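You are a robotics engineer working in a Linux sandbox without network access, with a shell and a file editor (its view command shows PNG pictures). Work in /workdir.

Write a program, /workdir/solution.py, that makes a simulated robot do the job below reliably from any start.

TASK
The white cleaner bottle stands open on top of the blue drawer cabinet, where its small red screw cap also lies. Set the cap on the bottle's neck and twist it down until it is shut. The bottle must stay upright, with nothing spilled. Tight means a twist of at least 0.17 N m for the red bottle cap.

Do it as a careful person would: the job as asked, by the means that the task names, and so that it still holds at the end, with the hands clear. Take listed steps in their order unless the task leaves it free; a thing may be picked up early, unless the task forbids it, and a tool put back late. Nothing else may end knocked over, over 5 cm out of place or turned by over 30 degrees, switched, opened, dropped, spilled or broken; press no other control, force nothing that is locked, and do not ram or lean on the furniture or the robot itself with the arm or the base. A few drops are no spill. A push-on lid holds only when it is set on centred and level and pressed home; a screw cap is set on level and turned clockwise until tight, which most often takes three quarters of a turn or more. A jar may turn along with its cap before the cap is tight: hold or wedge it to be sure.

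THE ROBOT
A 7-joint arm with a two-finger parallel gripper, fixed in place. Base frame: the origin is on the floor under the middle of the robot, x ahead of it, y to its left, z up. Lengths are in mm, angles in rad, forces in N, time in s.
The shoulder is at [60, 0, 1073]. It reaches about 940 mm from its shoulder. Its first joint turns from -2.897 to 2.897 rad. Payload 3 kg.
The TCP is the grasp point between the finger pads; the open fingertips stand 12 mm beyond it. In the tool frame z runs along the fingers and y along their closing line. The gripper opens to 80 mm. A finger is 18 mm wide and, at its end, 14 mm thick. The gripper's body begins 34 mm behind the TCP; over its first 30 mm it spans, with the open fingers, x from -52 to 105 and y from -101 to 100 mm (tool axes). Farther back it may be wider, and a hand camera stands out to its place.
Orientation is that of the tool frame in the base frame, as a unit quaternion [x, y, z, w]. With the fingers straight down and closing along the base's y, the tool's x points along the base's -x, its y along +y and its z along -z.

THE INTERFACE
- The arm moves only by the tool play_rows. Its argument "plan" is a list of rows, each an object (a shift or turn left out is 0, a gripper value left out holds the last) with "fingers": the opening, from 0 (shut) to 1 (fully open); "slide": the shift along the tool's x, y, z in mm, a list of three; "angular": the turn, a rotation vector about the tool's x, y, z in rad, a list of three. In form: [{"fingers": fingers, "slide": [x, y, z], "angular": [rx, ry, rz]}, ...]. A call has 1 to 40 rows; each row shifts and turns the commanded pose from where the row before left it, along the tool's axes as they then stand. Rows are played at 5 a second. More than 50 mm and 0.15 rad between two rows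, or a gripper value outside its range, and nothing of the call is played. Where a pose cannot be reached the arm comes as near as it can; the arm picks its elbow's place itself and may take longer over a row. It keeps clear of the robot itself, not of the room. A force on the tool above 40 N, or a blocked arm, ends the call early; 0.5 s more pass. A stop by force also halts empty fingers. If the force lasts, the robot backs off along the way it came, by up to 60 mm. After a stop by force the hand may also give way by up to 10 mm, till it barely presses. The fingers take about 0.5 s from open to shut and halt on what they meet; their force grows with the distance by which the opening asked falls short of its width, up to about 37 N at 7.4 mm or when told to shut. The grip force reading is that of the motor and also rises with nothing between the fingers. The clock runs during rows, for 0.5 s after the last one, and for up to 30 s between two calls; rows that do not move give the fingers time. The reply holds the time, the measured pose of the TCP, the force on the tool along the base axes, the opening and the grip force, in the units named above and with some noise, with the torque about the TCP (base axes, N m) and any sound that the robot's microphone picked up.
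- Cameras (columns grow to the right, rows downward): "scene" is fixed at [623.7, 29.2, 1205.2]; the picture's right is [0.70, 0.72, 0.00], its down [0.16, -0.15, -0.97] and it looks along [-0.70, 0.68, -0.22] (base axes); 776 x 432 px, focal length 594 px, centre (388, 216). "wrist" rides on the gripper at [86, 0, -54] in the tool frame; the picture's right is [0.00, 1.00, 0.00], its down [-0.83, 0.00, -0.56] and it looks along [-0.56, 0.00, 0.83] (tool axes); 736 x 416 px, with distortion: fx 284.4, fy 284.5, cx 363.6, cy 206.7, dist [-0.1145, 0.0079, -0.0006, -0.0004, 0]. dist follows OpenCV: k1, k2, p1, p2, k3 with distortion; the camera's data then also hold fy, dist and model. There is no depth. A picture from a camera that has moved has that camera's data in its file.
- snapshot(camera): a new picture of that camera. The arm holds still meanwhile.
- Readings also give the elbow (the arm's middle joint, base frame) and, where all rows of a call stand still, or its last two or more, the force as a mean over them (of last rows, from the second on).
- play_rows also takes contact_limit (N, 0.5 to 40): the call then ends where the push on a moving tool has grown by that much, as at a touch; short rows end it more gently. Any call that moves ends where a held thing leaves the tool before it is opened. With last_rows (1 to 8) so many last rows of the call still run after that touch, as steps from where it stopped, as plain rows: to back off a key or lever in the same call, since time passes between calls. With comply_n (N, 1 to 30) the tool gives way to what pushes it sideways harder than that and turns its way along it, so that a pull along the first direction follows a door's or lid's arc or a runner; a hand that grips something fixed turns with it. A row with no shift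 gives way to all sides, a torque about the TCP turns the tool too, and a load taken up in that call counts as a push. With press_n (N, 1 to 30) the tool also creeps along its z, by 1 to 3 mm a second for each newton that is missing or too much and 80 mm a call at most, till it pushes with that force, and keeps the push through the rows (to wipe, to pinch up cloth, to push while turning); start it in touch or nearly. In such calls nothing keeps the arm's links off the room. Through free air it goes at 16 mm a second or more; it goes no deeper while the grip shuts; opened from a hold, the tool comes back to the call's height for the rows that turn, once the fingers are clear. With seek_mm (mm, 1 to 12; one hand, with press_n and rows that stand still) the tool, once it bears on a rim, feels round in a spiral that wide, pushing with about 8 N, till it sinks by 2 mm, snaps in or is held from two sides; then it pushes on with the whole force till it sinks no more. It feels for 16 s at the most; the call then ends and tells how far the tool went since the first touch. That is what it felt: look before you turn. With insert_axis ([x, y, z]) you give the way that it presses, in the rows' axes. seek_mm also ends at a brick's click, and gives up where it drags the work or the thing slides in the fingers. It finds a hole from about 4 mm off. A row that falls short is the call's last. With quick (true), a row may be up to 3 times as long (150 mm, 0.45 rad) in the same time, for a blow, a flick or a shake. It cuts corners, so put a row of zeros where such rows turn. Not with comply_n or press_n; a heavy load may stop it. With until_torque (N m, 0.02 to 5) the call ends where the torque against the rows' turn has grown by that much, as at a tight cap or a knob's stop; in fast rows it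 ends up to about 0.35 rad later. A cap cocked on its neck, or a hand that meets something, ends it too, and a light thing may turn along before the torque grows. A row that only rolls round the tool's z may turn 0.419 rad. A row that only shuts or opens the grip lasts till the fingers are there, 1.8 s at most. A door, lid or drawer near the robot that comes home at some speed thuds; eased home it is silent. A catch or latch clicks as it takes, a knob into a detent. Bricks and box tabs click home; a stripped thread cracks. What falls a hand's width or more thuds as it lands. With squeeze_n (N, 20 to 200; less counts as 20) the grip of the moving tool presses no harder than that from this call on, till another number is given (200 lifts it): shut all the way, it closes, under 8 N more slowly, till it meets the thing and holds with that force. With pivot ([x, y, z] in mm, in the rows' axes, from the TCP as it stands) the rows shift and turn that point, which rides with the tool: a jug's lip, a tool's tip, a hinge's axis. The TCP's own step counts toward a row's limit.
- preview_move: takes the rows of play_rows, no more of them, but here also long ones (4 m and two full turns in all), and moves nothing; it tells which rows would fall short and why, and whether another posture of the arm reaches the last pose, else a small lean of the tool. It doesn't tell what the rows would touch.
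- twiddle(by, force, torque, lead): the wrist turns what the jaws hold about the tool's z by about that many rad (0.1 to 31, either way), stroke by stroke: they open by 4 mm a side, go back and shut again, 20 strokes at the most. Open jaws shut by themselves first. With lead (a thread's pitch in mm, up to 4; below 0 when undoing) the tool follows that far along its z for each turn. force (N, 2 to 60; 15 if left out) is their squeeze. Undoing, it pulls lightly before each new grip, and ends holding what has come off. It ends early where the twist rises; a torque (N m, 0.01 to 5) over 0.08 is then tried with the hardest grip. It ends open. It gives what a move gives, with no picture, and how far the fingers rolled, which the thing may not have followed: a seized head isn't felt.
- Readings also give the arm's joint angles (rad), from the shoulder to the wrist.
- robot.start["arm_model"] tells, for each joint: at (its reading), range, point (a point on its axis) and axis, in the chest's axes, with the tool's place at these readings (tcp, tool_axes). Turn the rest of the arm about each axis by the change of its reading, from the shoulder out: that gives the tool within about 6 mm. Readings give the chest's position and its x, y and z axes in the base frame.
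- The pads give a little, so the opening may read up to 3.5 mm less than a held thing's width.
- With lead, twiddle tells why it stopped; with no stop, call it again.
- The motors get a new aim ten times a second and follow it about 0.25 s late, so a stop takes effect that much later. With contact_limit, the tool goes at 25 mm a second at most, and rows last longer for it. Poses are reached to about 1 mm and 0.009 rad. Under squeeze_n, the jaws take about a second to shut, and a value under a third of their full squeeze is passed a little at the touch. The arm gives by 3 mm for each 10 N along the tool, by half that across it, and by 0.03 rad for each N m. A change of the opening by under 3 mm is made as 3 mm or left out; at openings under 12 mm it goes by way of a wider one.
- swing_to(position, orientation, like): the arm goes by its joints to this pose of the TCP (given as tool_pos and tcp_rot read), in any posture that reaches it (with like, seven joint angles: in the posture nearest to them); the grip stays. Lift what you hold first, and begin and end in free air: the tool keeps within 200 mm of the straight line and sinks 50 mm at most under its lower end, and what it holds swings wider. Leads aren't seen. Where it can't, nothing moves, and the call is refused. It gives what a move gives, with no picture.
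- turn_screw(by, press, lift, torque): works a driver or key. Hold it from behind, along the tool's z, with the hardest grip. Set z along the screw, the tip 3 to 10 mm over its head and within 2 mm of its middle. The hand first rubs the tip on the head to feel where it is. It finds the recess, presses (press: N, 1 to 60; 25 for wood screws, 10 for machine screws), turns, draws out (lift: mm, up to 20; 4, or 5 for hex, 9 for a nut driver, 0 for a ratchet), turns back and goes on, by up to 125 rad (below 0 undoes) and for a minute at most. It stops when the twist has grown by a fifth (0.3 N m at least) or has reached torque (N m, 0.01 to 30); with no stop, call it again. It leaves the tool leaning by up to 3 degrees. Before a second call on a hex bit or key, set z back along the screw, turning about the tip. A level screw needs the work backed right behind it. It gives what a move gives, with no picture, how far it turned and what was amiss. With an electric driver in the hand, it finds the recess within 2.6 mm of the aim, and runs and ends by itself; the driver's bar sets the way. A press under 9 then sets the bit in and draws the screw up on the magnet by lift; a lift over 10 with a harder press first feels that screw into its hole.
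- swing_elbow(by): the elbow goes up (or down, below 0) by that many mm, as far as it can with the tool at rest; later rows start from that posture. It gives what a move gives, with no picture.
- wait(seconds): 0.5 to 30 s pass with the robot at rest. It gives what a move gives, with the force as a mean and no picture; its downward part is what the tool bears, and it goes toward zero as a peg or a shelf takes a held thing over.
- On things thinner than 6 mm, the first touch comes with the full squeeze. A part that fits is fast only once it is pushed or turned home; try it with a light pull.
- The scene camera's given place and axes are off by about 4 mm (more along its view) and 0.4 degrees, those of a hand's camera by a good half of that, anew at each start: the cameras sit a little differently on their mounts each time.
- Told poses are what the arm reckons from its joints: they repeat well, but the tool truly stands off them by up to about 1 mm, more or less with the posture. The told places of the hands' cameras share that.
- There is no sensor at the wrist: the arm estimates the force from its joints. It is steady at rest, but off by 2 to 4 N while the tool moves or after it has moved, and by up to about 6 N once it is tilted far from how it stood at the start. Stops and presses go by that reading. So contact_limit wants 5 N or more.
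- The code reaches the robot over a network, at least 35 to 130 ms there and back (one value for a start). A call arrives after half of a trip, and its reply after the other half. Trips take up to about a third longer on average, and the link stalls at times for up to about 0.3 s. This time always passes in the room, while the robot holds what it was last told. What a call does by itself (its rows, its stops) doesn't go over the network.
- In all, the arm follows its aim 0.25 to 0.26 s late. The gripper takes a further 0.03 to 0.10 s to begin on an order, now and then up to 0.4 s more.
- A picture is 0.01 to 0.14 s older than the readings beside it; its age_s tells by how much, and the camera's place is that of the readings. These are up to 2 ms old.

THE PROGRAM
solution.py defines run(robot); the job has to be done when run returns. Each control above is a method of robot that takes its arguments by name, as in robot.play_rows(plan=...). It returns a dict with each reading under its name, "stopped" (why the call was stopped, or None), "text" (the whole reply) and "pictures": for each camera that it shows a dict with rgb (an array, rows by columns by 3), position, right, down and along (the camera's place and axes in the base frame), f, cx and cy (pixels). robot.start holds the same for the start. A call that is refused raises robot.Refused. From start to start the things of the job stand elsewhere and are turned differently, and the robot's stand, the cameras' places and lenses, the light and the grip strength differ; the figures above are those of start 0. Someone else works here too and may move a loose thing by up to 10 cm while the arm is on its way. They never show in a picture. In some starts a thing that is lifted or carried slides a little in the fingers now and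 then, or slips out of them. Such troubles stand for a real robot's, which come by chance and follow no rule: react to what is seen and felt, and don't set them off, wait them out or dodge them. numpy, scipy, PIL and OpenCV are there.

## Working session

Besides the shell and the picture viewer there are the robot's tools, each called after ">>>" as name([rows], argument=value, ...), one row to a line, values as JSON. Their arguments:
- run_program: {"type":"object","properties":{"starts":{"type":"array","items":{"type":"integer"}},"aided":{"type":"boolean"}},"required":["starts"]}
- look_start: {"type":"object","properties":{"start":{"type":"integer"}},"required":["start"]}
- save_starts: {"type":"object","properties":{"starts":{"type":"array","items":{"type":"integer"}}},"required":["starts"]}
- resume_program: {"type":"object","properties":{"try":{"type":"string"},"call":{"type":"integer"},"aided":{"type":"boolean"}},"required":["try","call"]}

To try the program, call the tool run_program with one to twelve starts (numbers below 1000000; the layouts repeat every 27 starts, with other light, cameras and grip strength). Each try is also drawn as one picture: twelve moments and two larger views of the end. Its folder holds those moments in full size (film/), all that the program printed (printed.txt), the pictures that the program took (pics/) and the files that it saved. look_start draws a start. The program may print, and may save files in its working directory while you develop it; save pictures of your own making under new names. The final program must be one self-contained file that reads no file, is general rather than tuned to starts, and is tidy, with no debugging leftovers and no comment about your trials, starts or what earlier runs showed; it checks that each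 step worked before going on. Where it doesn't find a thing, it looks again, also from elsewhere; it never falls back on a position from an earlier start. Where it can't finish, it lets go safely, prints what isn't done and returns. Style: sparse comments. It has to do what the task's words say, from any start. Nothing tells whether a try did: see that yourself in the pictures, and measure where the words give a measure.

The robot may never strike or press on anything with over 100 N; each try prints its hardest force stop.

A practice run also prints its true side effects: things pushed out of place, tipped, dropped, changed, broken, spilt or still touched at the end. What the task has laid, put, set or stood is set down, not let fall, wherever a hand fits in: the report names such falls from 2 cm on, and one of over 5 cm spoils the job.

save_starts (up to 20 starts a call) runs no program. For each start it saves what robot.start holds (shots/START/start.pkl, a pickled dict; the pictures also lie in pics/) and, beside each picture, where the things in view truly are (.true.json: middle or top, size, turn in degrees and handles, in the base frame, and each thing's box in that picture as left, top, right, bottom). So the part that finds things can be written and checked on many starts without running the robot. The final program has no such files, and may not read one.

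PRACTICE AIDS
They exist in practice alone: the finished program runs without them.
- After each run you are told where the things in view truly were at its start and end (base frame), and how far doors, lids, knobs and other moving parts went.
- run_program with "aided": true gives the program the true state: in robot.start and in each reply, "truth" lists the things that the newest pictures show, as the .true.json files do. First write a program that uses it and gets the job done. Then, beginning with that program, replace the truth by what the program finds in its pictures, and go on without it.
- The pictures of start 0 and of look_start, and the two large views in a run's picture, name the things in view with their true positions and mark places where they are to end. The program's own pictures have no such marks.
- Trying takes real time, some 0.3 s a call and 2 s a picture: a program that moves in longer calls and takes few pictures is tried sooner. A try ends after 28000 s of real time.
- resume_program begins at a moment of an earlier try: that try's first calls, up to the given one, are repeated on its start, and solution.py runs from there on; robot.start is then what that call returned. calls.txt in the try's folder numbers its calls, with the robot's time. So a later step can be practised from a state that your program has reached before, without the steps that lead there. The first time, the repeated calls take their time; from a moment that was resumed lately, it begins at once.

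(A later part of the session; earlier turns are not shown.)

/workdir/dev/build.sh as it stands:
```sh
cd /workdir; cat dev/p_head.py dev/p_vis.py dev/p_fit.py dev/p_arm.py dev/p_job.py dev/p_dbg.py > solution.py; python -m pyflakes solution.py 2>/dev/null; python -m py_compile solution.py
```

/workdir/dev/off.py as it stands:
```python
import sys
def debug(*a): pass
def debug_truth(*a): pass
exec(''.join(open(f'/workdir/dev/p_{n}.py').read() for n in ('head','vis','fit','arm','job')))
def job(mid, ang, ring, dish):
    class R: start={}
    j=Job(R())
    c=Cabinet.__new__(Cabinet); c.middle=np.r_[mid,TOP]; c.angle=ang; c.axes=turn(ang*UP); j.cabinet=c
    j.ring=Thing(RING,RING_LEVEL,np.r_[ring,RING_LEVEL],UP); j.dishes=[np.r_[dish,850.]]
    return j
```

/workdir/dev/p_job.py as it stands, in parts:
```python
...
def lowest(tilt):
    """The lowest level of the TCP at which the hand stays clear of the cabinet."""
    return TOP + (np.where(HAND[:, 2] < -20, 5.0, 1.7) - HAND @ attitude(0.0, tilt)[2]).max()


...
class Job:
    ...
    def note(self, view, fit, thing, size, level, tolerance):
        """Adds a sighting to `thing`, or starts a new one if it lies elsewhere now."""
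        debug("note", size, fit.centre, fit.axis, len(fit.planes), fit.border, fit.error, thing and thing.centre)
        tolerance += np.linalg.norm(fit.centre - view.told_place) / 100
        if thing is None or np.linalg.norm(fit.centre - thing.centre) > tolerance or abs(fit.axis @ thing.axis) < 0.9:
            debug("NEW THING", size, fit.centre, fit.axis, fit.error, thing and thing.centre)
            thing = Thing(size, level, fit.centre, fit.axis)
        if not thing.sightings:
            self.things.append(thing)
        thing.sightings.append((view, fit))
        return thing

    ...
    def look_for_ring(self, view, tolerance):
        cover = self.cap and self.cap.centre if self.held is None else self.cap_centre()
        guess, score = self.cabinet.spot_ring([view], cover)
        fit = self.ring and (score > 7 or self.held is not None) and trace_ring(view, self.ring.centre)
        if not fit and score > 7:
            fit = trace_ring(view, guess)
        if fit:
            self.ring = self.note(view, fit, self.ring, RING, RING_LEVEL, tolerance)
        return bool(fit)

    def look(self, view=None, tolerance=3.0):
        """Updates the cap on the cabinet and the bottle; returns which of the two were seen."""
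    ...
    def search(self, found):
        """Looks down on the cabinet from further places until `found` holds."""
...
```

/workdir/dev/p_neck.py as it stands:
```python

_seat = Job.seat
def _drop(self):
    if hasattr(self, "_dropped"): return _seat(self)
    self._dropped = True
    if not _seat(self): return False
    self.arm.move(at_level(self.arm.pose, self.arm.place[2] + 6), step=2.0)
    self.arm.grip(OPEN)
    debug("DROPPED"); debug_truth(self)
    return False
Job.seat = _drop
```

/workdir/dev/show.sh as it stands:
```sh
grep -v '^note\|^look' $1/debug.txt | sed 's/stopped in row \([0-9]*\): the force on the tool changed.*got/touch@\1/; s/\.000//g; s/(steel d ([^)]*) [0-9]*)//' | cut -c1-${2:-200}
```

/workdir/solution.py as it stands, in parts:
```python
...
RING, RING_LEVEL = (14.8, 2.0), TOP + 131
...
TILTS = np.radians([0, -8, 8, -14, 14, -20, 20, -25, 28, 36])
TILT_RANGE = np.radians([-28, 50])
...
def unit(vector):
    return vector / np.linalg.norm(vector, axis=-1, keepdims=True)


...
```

View /workdir/runs/045_start353/film.png

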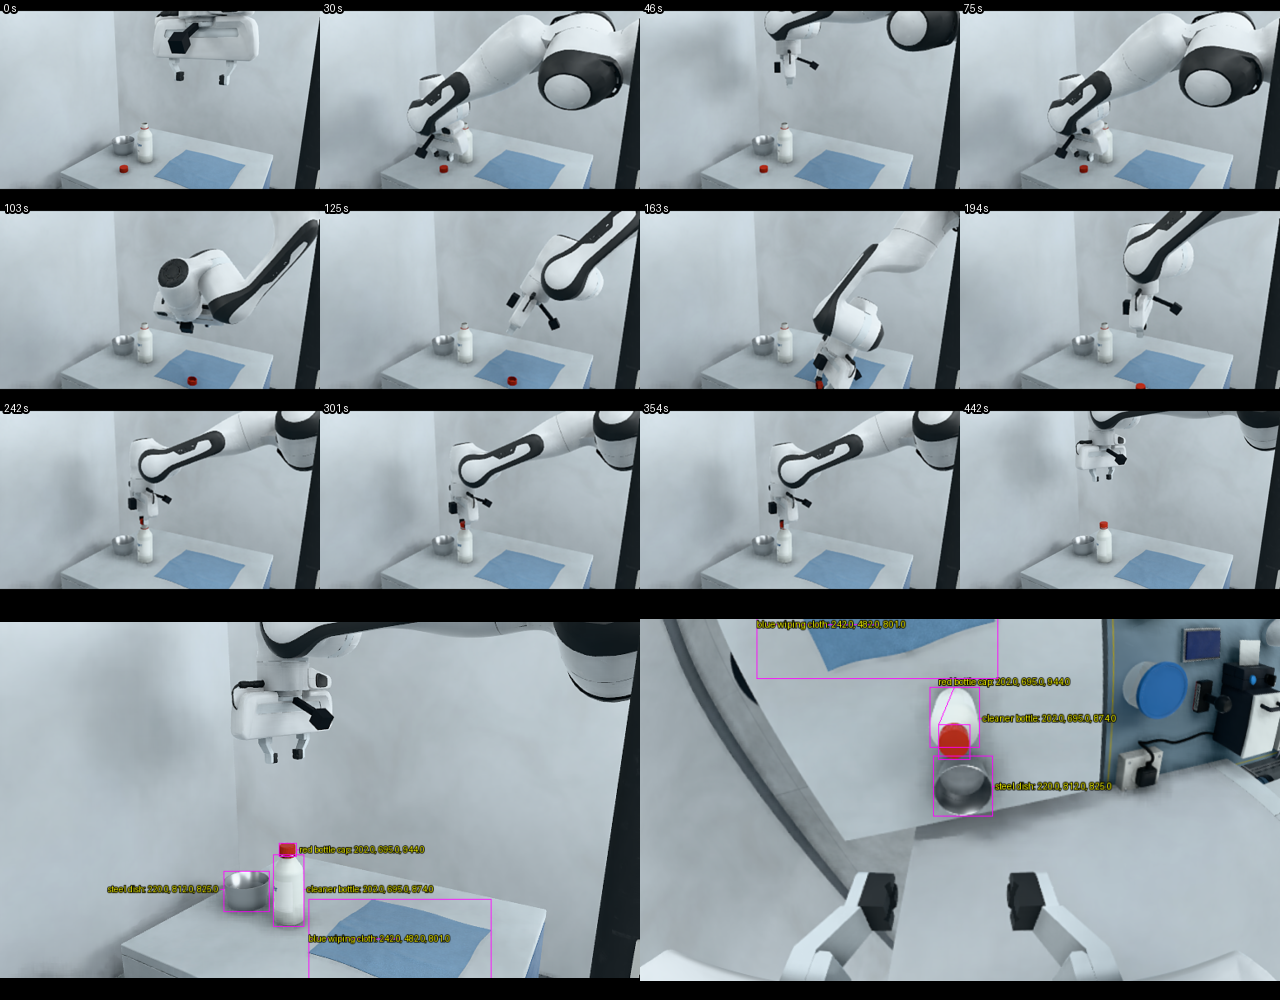

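```bash
cd /workdir; sh dev/show.sh runs/045_start353 260 | awk '/FLIPPED/{exit} {print}' | grep -v '^hollow' | tail -42; sed -n 15,60p runs/045_start353/calls.txt | tr '\n' ';'
```

```text
PIC 3.900 ([81.8, 379.0, 1199.9] 3.953 -0.001) 0.689 ((cleaner (203 692 874) 0))
PIC 6.100 ([80.9, 379.4, 1200.5] 4.660 0.001) 0.047 ((cleaner (203 692 874) 0))
PIC 8.200 ([82.1, 379.6, 1199.5] 5.354 0.002) -0.586 ((cleaner (203 692 874) 0))
NEW THING (15 16) [102.6, 712.78, 808.0] [0.0, 0.0, 1.0] 0.140 None
NEW THING (14.800 2) [206.45, 694.7, 931.0] [0.0, 0.0, 1.0] 0.106 None
PIC 12.600 ([202.3, 693.5, 1024.6] 5.504 -0.003) -1.100 ((cleaner (203 692 874) 0) (red bot (100 712 808) 0) )
PIC 15.600 ([202.5, 693.5, 1025.6] 4.513 0.002) -0.154 ((cleaner (203 692 874) 0) (red bot (100 712 808) 0) )
PIC 18.700 ([202.9, 693.4, 1025.2] 3.514 0) 0.785 ((cleaner (203 692 874) 0) (red bot (100 712 808) 0) )
dish (([222.86, 796.95, 850.0] 0.128) ([218.86, 796.95, 850.0] 0.136))
option 15.498 ([100.09, 713.74, 814.97] 3.156 -0.140) 19.787
PIC 23.400 ([101.0, 714.7, 999.0] 3.157 -0.138) 1.333 ((cleaner (203 692 874) 0) (red bot (100 712 808) 0) )
dish (([222.86, 796.95, 850.0] 0.128) ([222.86, 796.95, 850.0] 0.154))
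PIC 30.200 ([100.5, 714.5, 861.1] 3.156 -0.142) 1.302 ((cleaner (203 692 874) 0) (red bot (100 712 808) 0) )
dish (([222.86, 796.95, 850.0] 0.129) ([218.86, 796.95, 850.0] 0.155))
PIC 33.400 ([100.1, 713.1, 814.8] 3.156 -0.142) 1.302 ((cleaner (203 692 874) 0) (red bot (100 712 808) 0) )
STOP 34.500 [99.8, 712.8, 814.8] stopped in row 1: the force on the tool passed its limit at 40 N (the readings are from after the stop); the commanded pose is now the measured one () (2.023 0.956 -0.614 1.482 0.476 0.864 1.297)
PIC 40.900 ([242.1, 694.8, 1089.6] 3.556 -0.002) 0.719 ((cleaner (203 692 874) 0)  (red bot (100 712 808) 0))
PIC 45.200 ([243.5, 695.4, 1089.3] 5.351 0.008) -0.998 ((cleaner (203 692 874) 0)  (red bot (100 712 808) 0))
NEW THING (15 16) [100.06, 713.86, 808.0] [0.0, 0.0, 1.0] 0.214 None
dish (([222.86, 796.95, 850.0] 0.130) ([218.86, 800.95, 850.0] 0.161))
option 15.512 ([100.01, 713.82, 814.97] 3.156 -0.140) 19.761
PIC 52.100 ([100.0, 714.5, 999.8] 3.162 -0.134) 1.323 ((cleaner (203 692 874) 0) (red bot (100 712 808) 0) )
dish (([222.86, 796.95, 850.0] 0.130) ([218.86, 804.95, 850.0] 0.162))
PIC 58.900 ([99.6, 713.8, 861.9] 3.158 -0.136) 1.306 ((cleaner (203 692 874) 0) (red bot (100 712 808) 0) )
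dish (([222.86, 796.95, 850.0] 0.129) ([218.86, 804.95, 850.0] 0.162))
STOP 62.300 [100.0, 714.0, 815.0] stopped in row 11: the force on the tool passed its limit at 40 N (the readings are from after the stop); the commanded pose is now the measured one () (2.018 0.958 -0.609 1.477 0.459 0.864 1.316)
dish (([222.86, 796.95, 850.0] 0.129) ([218.86, 804.95, 850.0] 0.162))
option 15.411 ([99.76, 713.83, 814.97] 3.157 -0.140) 19.960
PIC 68.100 ([100.1, 714.1, 999.8] 3.158 -0.136) 1.340 ((cleaner (203 692 874) 0) (red bot (100 712 808) 0) )
dish (([222.86, 796.95, 850.0] 0.129) ([218.86, 804.95, 850.0] 0.169))
PIC 75.100 ([99.6, 713.5, 861.3] 3.157 -0.144) 1.323 ((cleaner (203 692 874) 0) (red bot (100 712 808) 0) )
dish (([222.86, 796.95, 850.0] 0.129) ([218.86, 804.95, 850.0] 0.169))
PIC 78.400 ([100.4, 713.6, 815.2] 3.156 -0.142) 1.318 ((cleaner (203 692 874) 0) (red bot (100 712 808) 0) )
held [1.904, 0.0, 7.346] 28.500
PIC 80.400 ([100.5, 713.6, 815.3] 3.156 -0.142) 1.318 ((cleaner (203 692 874) 0) (red bot (100 713 808) 0) )
shifted 0.354 ([-0.622, -0.226, 0.089] 0.899)
15 20.0 s preview_move;16 22.2 s play_rows;17 23.4 s play_rows;18 23.4 s snapshot;19 30.2 s play_rows;20 30.3 s snapshot;21 33.4 s play_rows;22 33.5 s snapshot;23 34.5 s play_rows;24 35.7 s play_rows;25 38.5 s play_rows;26 40.9 s play_rows;27 41.0 s snapshot;28 45.2 s play_rows;29 45.3 s snapshot;30 46.3 s preview_move;31 51.1 s play_rows;32 52.1 s play_rows;33 52.2 s snapshot;34 58.9 s play_rows;35 59.0 s snapshot;36 62.3 s play_rows;37 65.2 s play_rows;38 66.1 s preview_move;39 67.1 s play_rows;40 68.1 s play_rows;41 68.2 s snapshot;42 75.1 s play_rows;43 75.2 s snapshot;44 78.4 s play_rows;45 78.5 s snapshot;46 80.4 s play_rows;47 80.5 s snapshot;48 83.4 s play_rows;49 91.2 s play_rows;50 95.0 s play_rows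;51 96.5 s play_rows;52 99.0 s wait;53 99.1 s snapshot;54 100.8 s play_rows;55 103.0 s play_rows;56 108.6 s play_rows;57 108.7 s snapshot;58 111.6 s play_rows;59 111.7 s snapshot;60 116.0 s play_rows;
```

```bash
cd /workdir; grep -H "^STOP" runs/03[0-9]_*/debug.txt runs/04[0-9]_*/debug.txt | python -c "
import sys,re
for l in sys.stdin:
    z=float(re.search(r'\[(.*?)\]',l).group(1).split(',')[2])
    if z<819 or 'passed' in l: print(l[5:150].replace('/debug.txt','').rstrip())
" | cut -c1-130; grep -h "^PIC" runs/03[0-9]_*/debug.txt runs/04[0-9]_*/debug.txt | python -c "
import sys,re,numpy as np
v=[]
for l in sys.stdin:
    m=re.match(r'PIC (\S+) \(\[(.*?)\] (\S+) (\S+)\)',l); z=float(m.group(2).split(',')[2]); t=abs(float(m.group(4)))
    if z<822: v.append(z-12*np.cos(t)-9*np.sin(t)-800)
print(len(v),np.percentile(v,[0,1,5,10,25,50,75]).round(2))"
```

```text
030_start25:STOP 334.500 [118.3, 722.3, 949.0] stopped in row 2: the force on the tool passed its limit at 40 N (the readings are 
033_start310:STOP 236.600 [207.2, 731.8, 949.4] stopped in row 5: the force on the tool passed its limit at 40 N (the readings are
037_start321:STOP 163.000 [328.4, 391.3, 949.8] stopped in row 4: the force on the tool passed its limit at 40 N (the readings are
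037_start331:STOP 260.900 [29.6, 684.3, 949.5] stopped in row 2: the force on the tool passed its limit at 40 N (the readings are 
038_start334:STOP 65.000 [154.7, 625.9, 814.5] stopped in row 15: the force on the tool changed by as much as was asked; the comma
038_start338:STOP 204.300 [245.1, 648.9, 949.3] stopped in row 3: the force on the tool passed its limit at 40 N (the readings are
039_start333:STOP 243.300 [282.4, 752.9, 965.5] stopped in row 10: the force on the tool passed its limit at 40 N (the readings ar
039_start333:STOP 327.500 [288.0, 753.0, 965.0] stopped in row 5: the force on the tool passed its limit at 40 N (the readings are
040_start333:STOP 233.300 [287.6, 753.6, 965.0] stopped in row 7: the force on the tool passed its limit at 40 N (the readings are
040_start333:STOP 316.400 [275.7, 752.3, 964.8] stopped in row 3: the force on the tool passed its limit at 40 N (the readings are
040_start343:STOP 234.100 [235.3, 736.5, 964.1] stopped in row 4: the force on the tool passed its limit at 40 N (the readings are
044_start348:STOP 452.800 [329.8, 385.1, 947.0] stopped in row 10: the force on the tool passed its limit at 40 N (the readings ar
044_start349:STOP 460.600 [116.9, 719.9, 948.5] stopped in row 10: the force on the tool passed its limit at 40 N (the readings ar
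045_start353:STOP 34.500 [99.8, 712.8, 814.8] stopped in row 1: the force on the tool passed its limit at 40 N (the readings are f
045_start353:STOP 62.300 [100.0, 714.0, 815.0] stopped in row 11: the force on the tool passed its limit at 40 N (the readings are
045_start359:STOP 191.900 [436.8, 618.3, 816.3] stopped in row 16: the force on the tool changed by as much as was asked; the comm
361 [0.81 1.07 1.45 1.56 1.89 2.5  4.57]
```

```bash
cd /workdir; for s in 348 358 359 354; do echo $s; grep -B8 "^NEW THING (14" runs/045_start$s/debug.txt | grep "^PIC\|^NEW THING (14" | sed 's/\.000//g' | cut -c1-140 | tail -8; done; sh dev/show.sh runs/045_start359 200 | awk '/^PIC 15[0-9]/{f=1} f' | grep -v '^dish\|^hollow' | head -40
```

```text
348
PIC 7.500 ([197.1, 354.2, 1200.3] 5.043 -0.003) -0.529 ((cleaner (337 383 874) 0) (steel d (293 477 825) 0))
NEW THING (14.800 2) [335.53, 382.92, 931.0] [0.0, 0.0, 1.0] 0.133 None
PIC 78.800 ([128.7, 747.4, 1000.5] 3.716 -0.488) 1.049 ((cleaner (337 383 874) 0) (red bot (132 748 809) 180) (steel d (293 477 825) 0))
NEW THING (14.800 2) [311.67, 918.8, 931.0] [0.0, 0.0, 1.0] 0.209 [335.2, 383.97, 930.65]
PIC 85.500 ([131.2, 745.9, 1000.3] 5.020 -0.488) -0.724 ((cleaner (337 383 874) 0) (red bot (132 748 809) 180) (steel d (293 477 825) 0))
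NEW THING (14.800 2) [403.82, 898.0, 931.0] [0.0, 0.0, 1.0] 0.079 [217.09, 836.13, 931.01]
PIC 92.900 ([130.7, 748.2, 1000.2] 7.215 0.007) -2.539 ((cleaner (337 383 874) 0) (red bot (132 748 809) 180) (steel d (293 477 825) 0))
NEW THING (14.800 2) [337.46, 381.0, 931.0] [0.0, 0.0, 1.0] 0.120 [144.29, 630.71, 931.0]
358
PIC 3.200 ([175.7, 362.4, 1199.9] 3.701 0.002) 0.737 ((cleaner (26 685 874) 0))
PIC 5.400 ([175.1, 361.3, 1199.6] 4.409 -0.003) 0.096 ((cleaner (26 685 874) 0))
PIC 7.700 ([176.3, 361.7, 1200.1] 5.099 0) -0.534 ((cleaner (26 685 874) 0))
NEW THING (14.800 2) [26.91, 682.96, 931.0] [0.0, 0.0, 1.0] 0.079 None
PIC 93.300 ([143.4, 475.4, 999.7] 4.944 -0.486) -0.759 ((cleaner (26 685 874) 0) (red bot (144 478 809) 179) (steel d (394 770 825) 0))
NEW THING (14.800 2) [28.0, 679.5, 930.62] [0.0, 0.0, 1.0] 0.061 [25.07, 685.65, 930.62]
PIC 97 ([143.5, 475.4, 999.7] 4.944 -0.492) -0.777 ((cleaner (26 685 874) 0) (red bot (144 478 809) 179) (steel d (394 770 825) 0))
NEW THING (14.800 2) [24.85, 684.06, 931.0] [0.0, 0.0, 1.0] 0.072 [28.37, 678.56, 931.0]
359
PIC 6.800 ([195.1, 355.4, 1200.2] 4.353 0.002) 0.227 ((cleaner (239 758 874) 0))
PIC 8.900 ([194.7, 355.5, 1201.1] 5.049 0) -0.391 ((cleaner (239 758 874) 0))
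NEW THING (14.800 2) [241.4, 759.72, 931.0] [0.0, 0.0, 1.0] 0.081 None
PIC 85.900 ([205.1, 476.9, 864.3] 4.824 -0.487) -1.819 ((cleaner (239 758 874) 0) (red bot (203 480 809) 180) (steel d (432 770 825) 0))
NEW THING (14.800 2) [241.74, 744.74, 931.27] [0.0, 0.0, 1.0] 0.075 [239.91, 758.56, 931.27]
PIC 170.800 ([154.9, 413.4, 816.6] 4.892 0.002) 0.344 ((cleaner (239 758 874) 0) (red bot (155 412 808) 0))
PIC 176.600 ([231.3, 574.8, 999.3] 5.573 -0.003) -0.634 ((cleaner (239 758 874) 0) (red bot (232 574 991) 1) (steel d (432 770 825) 0))
NEW THING (14.800 2) [239.87, 758.9, 931.0] [0.0, 0.0, 1.0] 0.066 [231.12, 575.1, 931.0]
354
PIC 8.200 ([93.3, 378.4, 1200.1] 5.323 0.001) -0.595 ((cleaner (135 754 874) 0))
NEW THING (14.800 2) [138.73, 746.17, 931.0] [0.0, 0.0, 1.0] 0.114 None
PIC 145.900 ([152.2, 479.5, 1000.0] 4.923 0.003) -0.592 ((cleaner (135 754 874) 0) (red bot (154 478 808) 0) (steel d (237 770 825) 0))
NEW THING (14.800 2) [137.63, 742.68, 930.7] [0.0, 0.0, 1.0] 0.081 [136.33, 753.1, 930.7]
PIC 161 ([156.3, 474.9, 816.1] 4.909 0.007) 0.105 ((cleaner (135 754 874) 0) (red bot (156 478 808) 1) (steel d (237 770 825) 0))
PIC 168 ([138.3, 741.2, 999.9] 5.761 0.006) -0.859 ((cleaner (135 754 874) 0) (red bot (137 742 991) 1) (steel d (237 770 825) 0))
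NEW THING (14.800 2) [134.9, 753.64, 930.95] [0.0, 0.0, 1.0] 0.131 [138.0, 741.44, 930.95]
PIC 159.300 ([152.4, 413.1, 1000.4] 4.892 0) 0.161 ((cleaner (239 758 874) 0) (red bot (154 412 808) 0))
PIC 166.200 ([155.1, 413.9, 860.3] 4.892 0.002) 0.243 ((cleaner (239 758 874) 0) (red bot (154 412 808) 0))
PIC 169.300 ([154.9, 413.5, 816.6] 4.892 0.002) 0.346 ((cleaner (239 758 874) 0) (red bot (154 412 808) 0))
held [0.369, 0.0, 9.416] 28.700
PIC 170.800 ([154.9, 413.4, 816.6] 4.892 0.002) 0.344 ((cleaner (239 758 874) 0) (red bot (155 412 808) 0))
shifted 0.392 ([-0.79, 0.323, -0.001] 1.047)
PIC 176.600 ([231.3, 574.8, 999.3] 5.573 -0.003) -0.634 ((cleaner (239 758 874) 0) (red bot (232 574 991) 1) )
hold (-0.146 -0.872 -0.046 0.284 36) 28.700
NEW THING (14.800 2) [239.87, 758.9, 931.0] [0.0, 0.0, 1.0] 0.066 [231.12, 575.1, 931.0]
option -6.070 ([436.59, 617.88, 817.56] 4.765 0.002) 45.783
STOP 191.900 [436.8, 618.3, 816.3] touch@16 () (0.414 1.119 0.876 1.377 -0.915 1.073 -0.175)
put [436.83, 618.67, 806.74] [-0.006, 0.004, 1.0] touch@16 0
TRUE rel 110 bottle -155 (239 758 874) 0 cap -15 (437 617 808) 0
option 11.491 ([436.83, 618.67, 814.97] 4.565 -0.140) 50.174
PIC 202.400 ([437.4, 618.8, 999.9] 4.564 -0.139) -0.030 ((cleaner (239 758 874) 0) (red bot (437 617 808) 0) )
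PIC 209.300 ([437.1, 618.9, 861.0] 4.563 -0.139) 0.037 ((cleaner (239 758 874) 0) (red bot (437 617 808) 0) )
PIC 212.600 ([438.3, 617.2, 816.0] 4.565 -0.146) 0.042 ((cleaner (239 758 874) 0) (red bot (437 617 808) 0) )
held [1.222, 0.0, 8.419] 29
PIC 214.100 ([438.4, 617.1, 816.1] 4.565 -0.146) 0.042 ((cleaner (239 758 874) 0) (red bot (438 616 809) 0) )
shifted 0.385 ([-1.335, -0.456, 0.196] 0.952)
PIC 220.900 ([240.6, 756.3, 1000.6] 5.632 -0.149) -0.880 ((cleaner (239 758 874) 0) (red bot (241 756 993) 0) )
hold (-0.771 -0.870 -0.051 0.231 35) 29
PIC 222.400 ([240.2, 757.5, 983.4] 5.632 -0.146) -0.876 ((cleaner (239 758 874) 0) (red bot (240 757 976) 0) )
hold (0.008 -0.941 -0.043 0.228 36) 29
PIC 223.900 ([241.0, 758.2, 971.0] 5.630 -0.146) -0.874 ((cleaner (239 758 874) 0) (red bot (241 758 964) 0) )
hold (0.115 -0.829 -0.061 0.240 34) 29
settle [0.451, 0.351, 0.108] 0.001 0 0.007
settle [0.251, -0.449, -0.092] 0.001 -0 -0.001
settle [-0.249, -0.249, -0.092] -0.006 -0.001 -0.003
settle [-0.449, 0.751, -0.092] 0.003 -0 -0.001
settle [0.551, -0.349, -0.192] 0.003 -0 -0.001
STOP 233.600 [241.4, 757.5, 963.3] touch@6 () (0.752 1.141 1.100 1.045 -0.848 1.323 -0.866)
touch [0.0, 0.0, 0.0] [0.45, -0.34, 23.01] (-0.200 0 2) touch@6
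PIC 233.600 ([241.4, 757.5, 963.3] 5.632 -0.146) -0.866 ((cleaner (239 758 874) 0) (red bot (242 757 956) 0) )
hold (0.027 -0.771 -0.045 0.222 35) 29
miss [0.47, -0.35, 23.1] 0.528 -3.025
settle [0.153, 0.019, -0.497] 0.003 -0 -0.001
STOP 238.400 [239.1, 759.6, 963.4] touch@6 () (0.764 1.141 1.089 1.033 -0.841 1.325 -0.869)
touch [-1.984, 1.521, 0.0] [-1.83, 1.75, 23.2] (-1 -1.700 1.200) touch@6
PIC 238.400 ([239.1, 759.6, 963.4] 5.632 -0.146) -0.869 ((cleaner (239 758 874) 0) (red bot (239 759 956) 0) )
```

```bash
cd /workdir; python - <<'E'
p='dev/p_job.py'; s=open(p).read()
def rep(a,b):
    global s
    assert s.count(a)==1,(a,s.count(a))
    s=s.replace(a,b)
rep('''        tolerance += np.linalg.norm(fit.centre - view.told_place) / 100
''','''        sight = view.told_place - fit.centre
        tolerance += sight @ sight / max(sight[2], 20) / 130
''')
rep('''        if fit:
            self.ring = self.note(view, fit, self.ring, RING, RING_LEVEL, tolerance)
        return bool(fit)
''','''        if not fit or unit(view.told_place - fit.centre)[2] < 0.35:  # seen edge-on, its distance is uncertain
            return False
        self.ring = self.note(view, fit, self.ring, RING, RING_LEVEL, tolerance)
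        return True
''')
rep("5.0, 1.7)","5.0, 2.6)")
open(p,'w').write(s)
E
sh dev/build.sh; python - <<'E'
import sys
sys.path.insert(0,'/workdir/dev')
from off import *
print([ (round(np.degrees(t)),round(lowest(t),1)) for t in list(TILTS)+list(TILT_RANGE)+[0.78]])
E
cat dev/p_neck.py >> solution.py
```

```text
[(0, np.float64(814.6)), (-8, np.float64(815.9)), (8, np.float64(815.9)), (-14, np.float64(816.7)), (14, np.float64(816.7)), (-20, np.float64(817.3)), (20, np.float64(817.3)), (-25, np.float64(817.7)), (28, np.float64(817.9)), (36, np.float64(818.2)), (-28, np.float64(817.9)), (50, np.float64(818.0)), (45, np.float64(818.2))]
```

>>> run_program(starts=[333,362,363,364,365,366,367,368], aided=true)

```text
start 333: the program ran to its end; ended at 346 s after 200 calls; force stops 1, the hardest at 40 N; side effects: none; picture: runs/046_start333/film.png
truly, at the start (base frame, mm): cleaner bottle middle [287.0, 745.0, 874.0], turned -122.0 degrees; sponge middle [-140.0, 580.0, 736.0]
truly, at the end (base frame, mm): cleaner bottle middle [285.0, 744.0, 874.0], turned -158.0 degrees; red bottle cap middle [285.0, 744.0, 944.0], turned 118.0 degrees; steel dish middle [220.0, 843.0, 825.0], turned 0.0 degrees; blue wiping cloth middle [242.0, 482.0, 801.0], its own corners [[116.0, 360.0, 801.0], [355.0, 355.0, 802.0], [362.0, 597.0, 801.0], [123.0, 601.0, 801.0]], 100% lying open
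truly, parts that move: top cabinet drawer slides from 0 (shut) to 420 (open) mm: 0 at the start, 0 to 0 on the way, 0 at the end
The cap is on the bottle and tight, at about 0.24 N m.

start 362: the program ran to its end; ended at 337 s after 210 calls; force stops 0; side effects: none; picture: runs/046_start362/film.png
truly, at the start (base frame, mm): cleaner bottle middle [107.0, 738.0, 874.0], turned 1.0 degrees
truly, at the end (base frame, mm): cleaner bottle middle [115.0, 738.0, 874.0], turned -19.0 degrees; red bottle cap middle [115.0, 738.0, 944.0], turned 64.0 degrees; tub lid middle [-40.0, 750.0, 776.0], turned 0.0 degrees; steel dish middle [320.0, 866.0, 825.0], turned 0.0 degrees; parts tub middle [-40.0, 750.0, 749.0], turned 0.0 degrees; label printer plug middle [-40.0, 925.0, 753.0], turned 0.0 degrees; sponge middle [-40.0, 580.0, 736.0]
truly, parts that move: print button slides from 0 (shut) to 3 (open) mm: -0 at the start, -0 to -0 on the way, -0 at the end; top cabinet drawer slides from 0 (shut) to 420 (open) mm: 0 at the start, 0 to 0 on the way, 0 at the end; label printer lid turns from 0 (shut) to 100 (open) degrees: -0 at the start, -0 to -0 on the way, -0 at the end; label printer switch turns from 0 (shut) to 60 (open) degrees: 0 at the start, 0 to 0 on the way, 0 at the end
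The cap is on the bottle and tight, at about 0.27 N m.

start 363: the program ran to its end; ended at 334 s after 206 calls; force stops 0; side effects: none; picture: runs/046_start363/film.png
truly, at the start (base frame, mm): cleaner bottle middle [425.0, 402.0, 874.0], turned -147.0 degrees; steel dish middle [396.0, 509.0, 825.0], turned -135.0 degrees
truly, at the end (base frame, mm): cleaner bottle middle [418.0, 414.0, 874.0], turned 177.0 degrees; red bottle cap middle [418.0, 414.0, 944.0], turned -169.0 degrees; steel dish middle [396.0, 509.0, 825.0], turned -135.0 degrees
The cap is on the bottle and tight, at about 0.25 N m.

start 364: the program ran to its end; ended at 310 s after 191 calls; force stops 0; side effects: none; picture: runs/046_start364/film.png
truly, at the start (base frame, mm): cleaner bottle middle [205.0, 734.0, 874.0], turned 85.0 degrees; blue wiping cloth middle [292.0, 482.0, 801.0], its own corners [[166.0, 360.0, 801.0], [405.0, 355.0, 802.0], [412.0, 597.0, 801.0], [173.0, 601.0, 801.0]], 100% lying open; red bottle cap middle [306.0, 670.0, 808.0], turned 0.0 degrees
truly, at the end (base frame, mm): cleaner bottle middle [205.0, 731.0, 874.0], turned 61.0 degrees; red bottle cap middle [205.0, 731.0, 944.0], turned -148.0 degrees; steel dish middle [426.0, 770.0, 825.0], turned 0.0 degrees; blue wiping cloth middle [292.0, 482.0, 801.0], its own corners [[166.0, 360.0, 801.0], [405.0, 355.0, 802.0], [412.0, 597.0, 801.0], [173.0, 601.0, 801.0]], 100% lying open
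truly, parts that move: top cabinet drawer slides from 0 (shut) to 420 (open) mm: 0 at the start, 0 to 0 on the way, 0 at the end
The cap is on the bottle and tight, at about 0.20 N m.

start 365: the program ran to its end; ended at 310 s after 175 calls; force stops 1, the hardest at 40 N; side effects: none; picture: runs/046_start365/film.png
truly, at the start (base frame, mm): cleaner bottle middle [241.0, 650.0, 874.0], turned 179.0 degrees; blue wiping cloth middle [242.0, 482.0, 801.0], its own corners [[116.0, 360.0, 801.0], [355.0, 355.0, 802.0], [362.0, 597.0, 801.0], [123.0, 601.0, 801.0]], 100% lying open; red bottle cap middle [153.0, 670.0, 808.0], turned 0.0 degrees
truly, at the end (base frame, mm): cleaner bottle middle [247.0, 653.0, 874.0], turned 147.0 degrees; red bottle cap middle [247.0, 653.0, 944.0], turned -154.0 degrees; steel dish middle [273.0, 770.0, 825.0], turned 0.0 degrees; blue wiping cloth middle [242.0, 482.0, 801.0], its own corners [[116.0, 360.0, 801.0], [355.0, 355.0, 802.0], [362.0, 597.0, 801.0], [123.0, 601.0, 801.0]], 100% lying open
truly, parts that move: top cabinet drawer slides from 0 (shut) to 420 (open) mm: 0 at the start, 0 to 0 on the way, 0 at the end
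The cap is on the bottle and tight, at about 0.25 N m.

start 366: the program ran to its end; ended at 331 s after 198 calls; force stops 0; side effects: none; picture: runs/046_start366/film.png
truly, at the start (base frame, mm): cleaner bottle middle [90.0, 643.0, 874.0], turned -4.0 degrees; blue wiping cloth middle [242.0, 482.0, 801.0], its own corners [[116.0, 360.0, 801.0], [355.0, 355.0, 802.0], [362.0, 597.0, 801.0], [123.0, 601.0, 801.0]], 100% lying open
truly, at the end (base frame, mm): cleaner bottle middle [95.0, 652.0, 874.0], turned -26.0 degrees; red bottle cap middle [95.0, 652.0, 944.0], turned 54.0 degrees; blue wiping cloth middle [242.0, 482.0, 801.0], its own corners [[116.0, 360.0, 801.0], [355.0, 355.0, 802.0], [362.0, 597.0, 801.0], [123.0, 601.0, 801.0]], 100% lying open; steel dish middle [344.0, 770.0, 825.0], turned 0.0 degrees; tub lid middle [-140.0, 750.0, 776.0], turned 0.0 degrees
truly, parts that move: top cabinet drawer slides from 0 (shut) to 420 (open) mm: 0 at the start, 0 to 0 on the way, 0 at the end
The cap is on the bottle and tight, at about 0.21 N m.

start 367: the program ran to its end; ended at 310 s after 182 calls; force stops 0; side effects: none; picture: runs/046_start367/film.png
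truly, at the start (base frame, mm): cleaner bottle middle [147.0, 683.0, 874.0], turned 103.0 degrees; sponge middle [-90.0, 580.0, 736.0]
truly, at the end (base frame, mm): cleaner bottle middle [146.0, 683.0, 874.0], turned 81.0 degrees; red bottle cap middle [146.0, 683.0, 944.0], turned 52.0 degrees; steel dish middle [384.0, 770.0, 825.0], turned 0.0 degrees; blue wiping cloth middle [292.0, 482.0, 801.0], its own corners [[166.0, 360.0, 801.0], [405.0, 355.0, 802.0], [412.0, 597.0, 801.0], [173.0, 601.0, 801.0]], 100% lying open; tub lid middle [-90.0, 750.0, 776.0], turned 0.0 degrees
truly, parts that move: top cabinet drawer slides from 0 (shut) to 420 (open) mm: 0 at the start, 0 to 0 on the way, 0 at the end
The cap is on the bottle and tight, at about 0.31 N m.

start 368: the program ran to its end; ended at 270 s after 163 calls; force stops 0; side effects: none; picture: runs/046_start368/film.png
truly, at the start (base frame, mm): cleaner bottle middle [144.0, 703.0, 874.0], turned 95.0 degrees; blue wiping cloth middle [292.0, 482.0, 801.0], its own corners [[166.0, 360.0, 801.0], [405.0, 355.0, 802.0], [412.0, 597.0, 801.0], [173.0, 601.0, 801.0]], 100% lying open; red bottle cap middle [203.0, 670.0, 808.0], turned 0.0 degrees
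truly, at the end (base frame, mm): cleaner bottle middle [146.0, 703.0, 874.0], turned 74.0 degrees; red bottle cap middle [146.0, 703.0, 944.0], turned 54.0 degrees; steel dish middle [323.0, 770.0, 825.0], turned 0.0 degrees; blue wiping cloth middle [292.0, 482.0, 801.0], its own corners [[166.0, 360.0, 801.0], [405.0, 355.0, 802.0], [412.0, 597.0, 801.0], [173.0, 601.0, 801.0]], 100% lying open; tub lid middle [-90.0, 750.0, 776.0], turned 0.0 degrees; parts tub middle [-90.0, 750.0, 749.0], turned 0.0 degrees
truly, parts that move: top cabinet drawer slides from 0 (shut) to 420 (open) mm: 0 at the start, 0 to 0 on the way, 0 at the end
The cap is on the bottle and tight, at about 0.23 N m.
```

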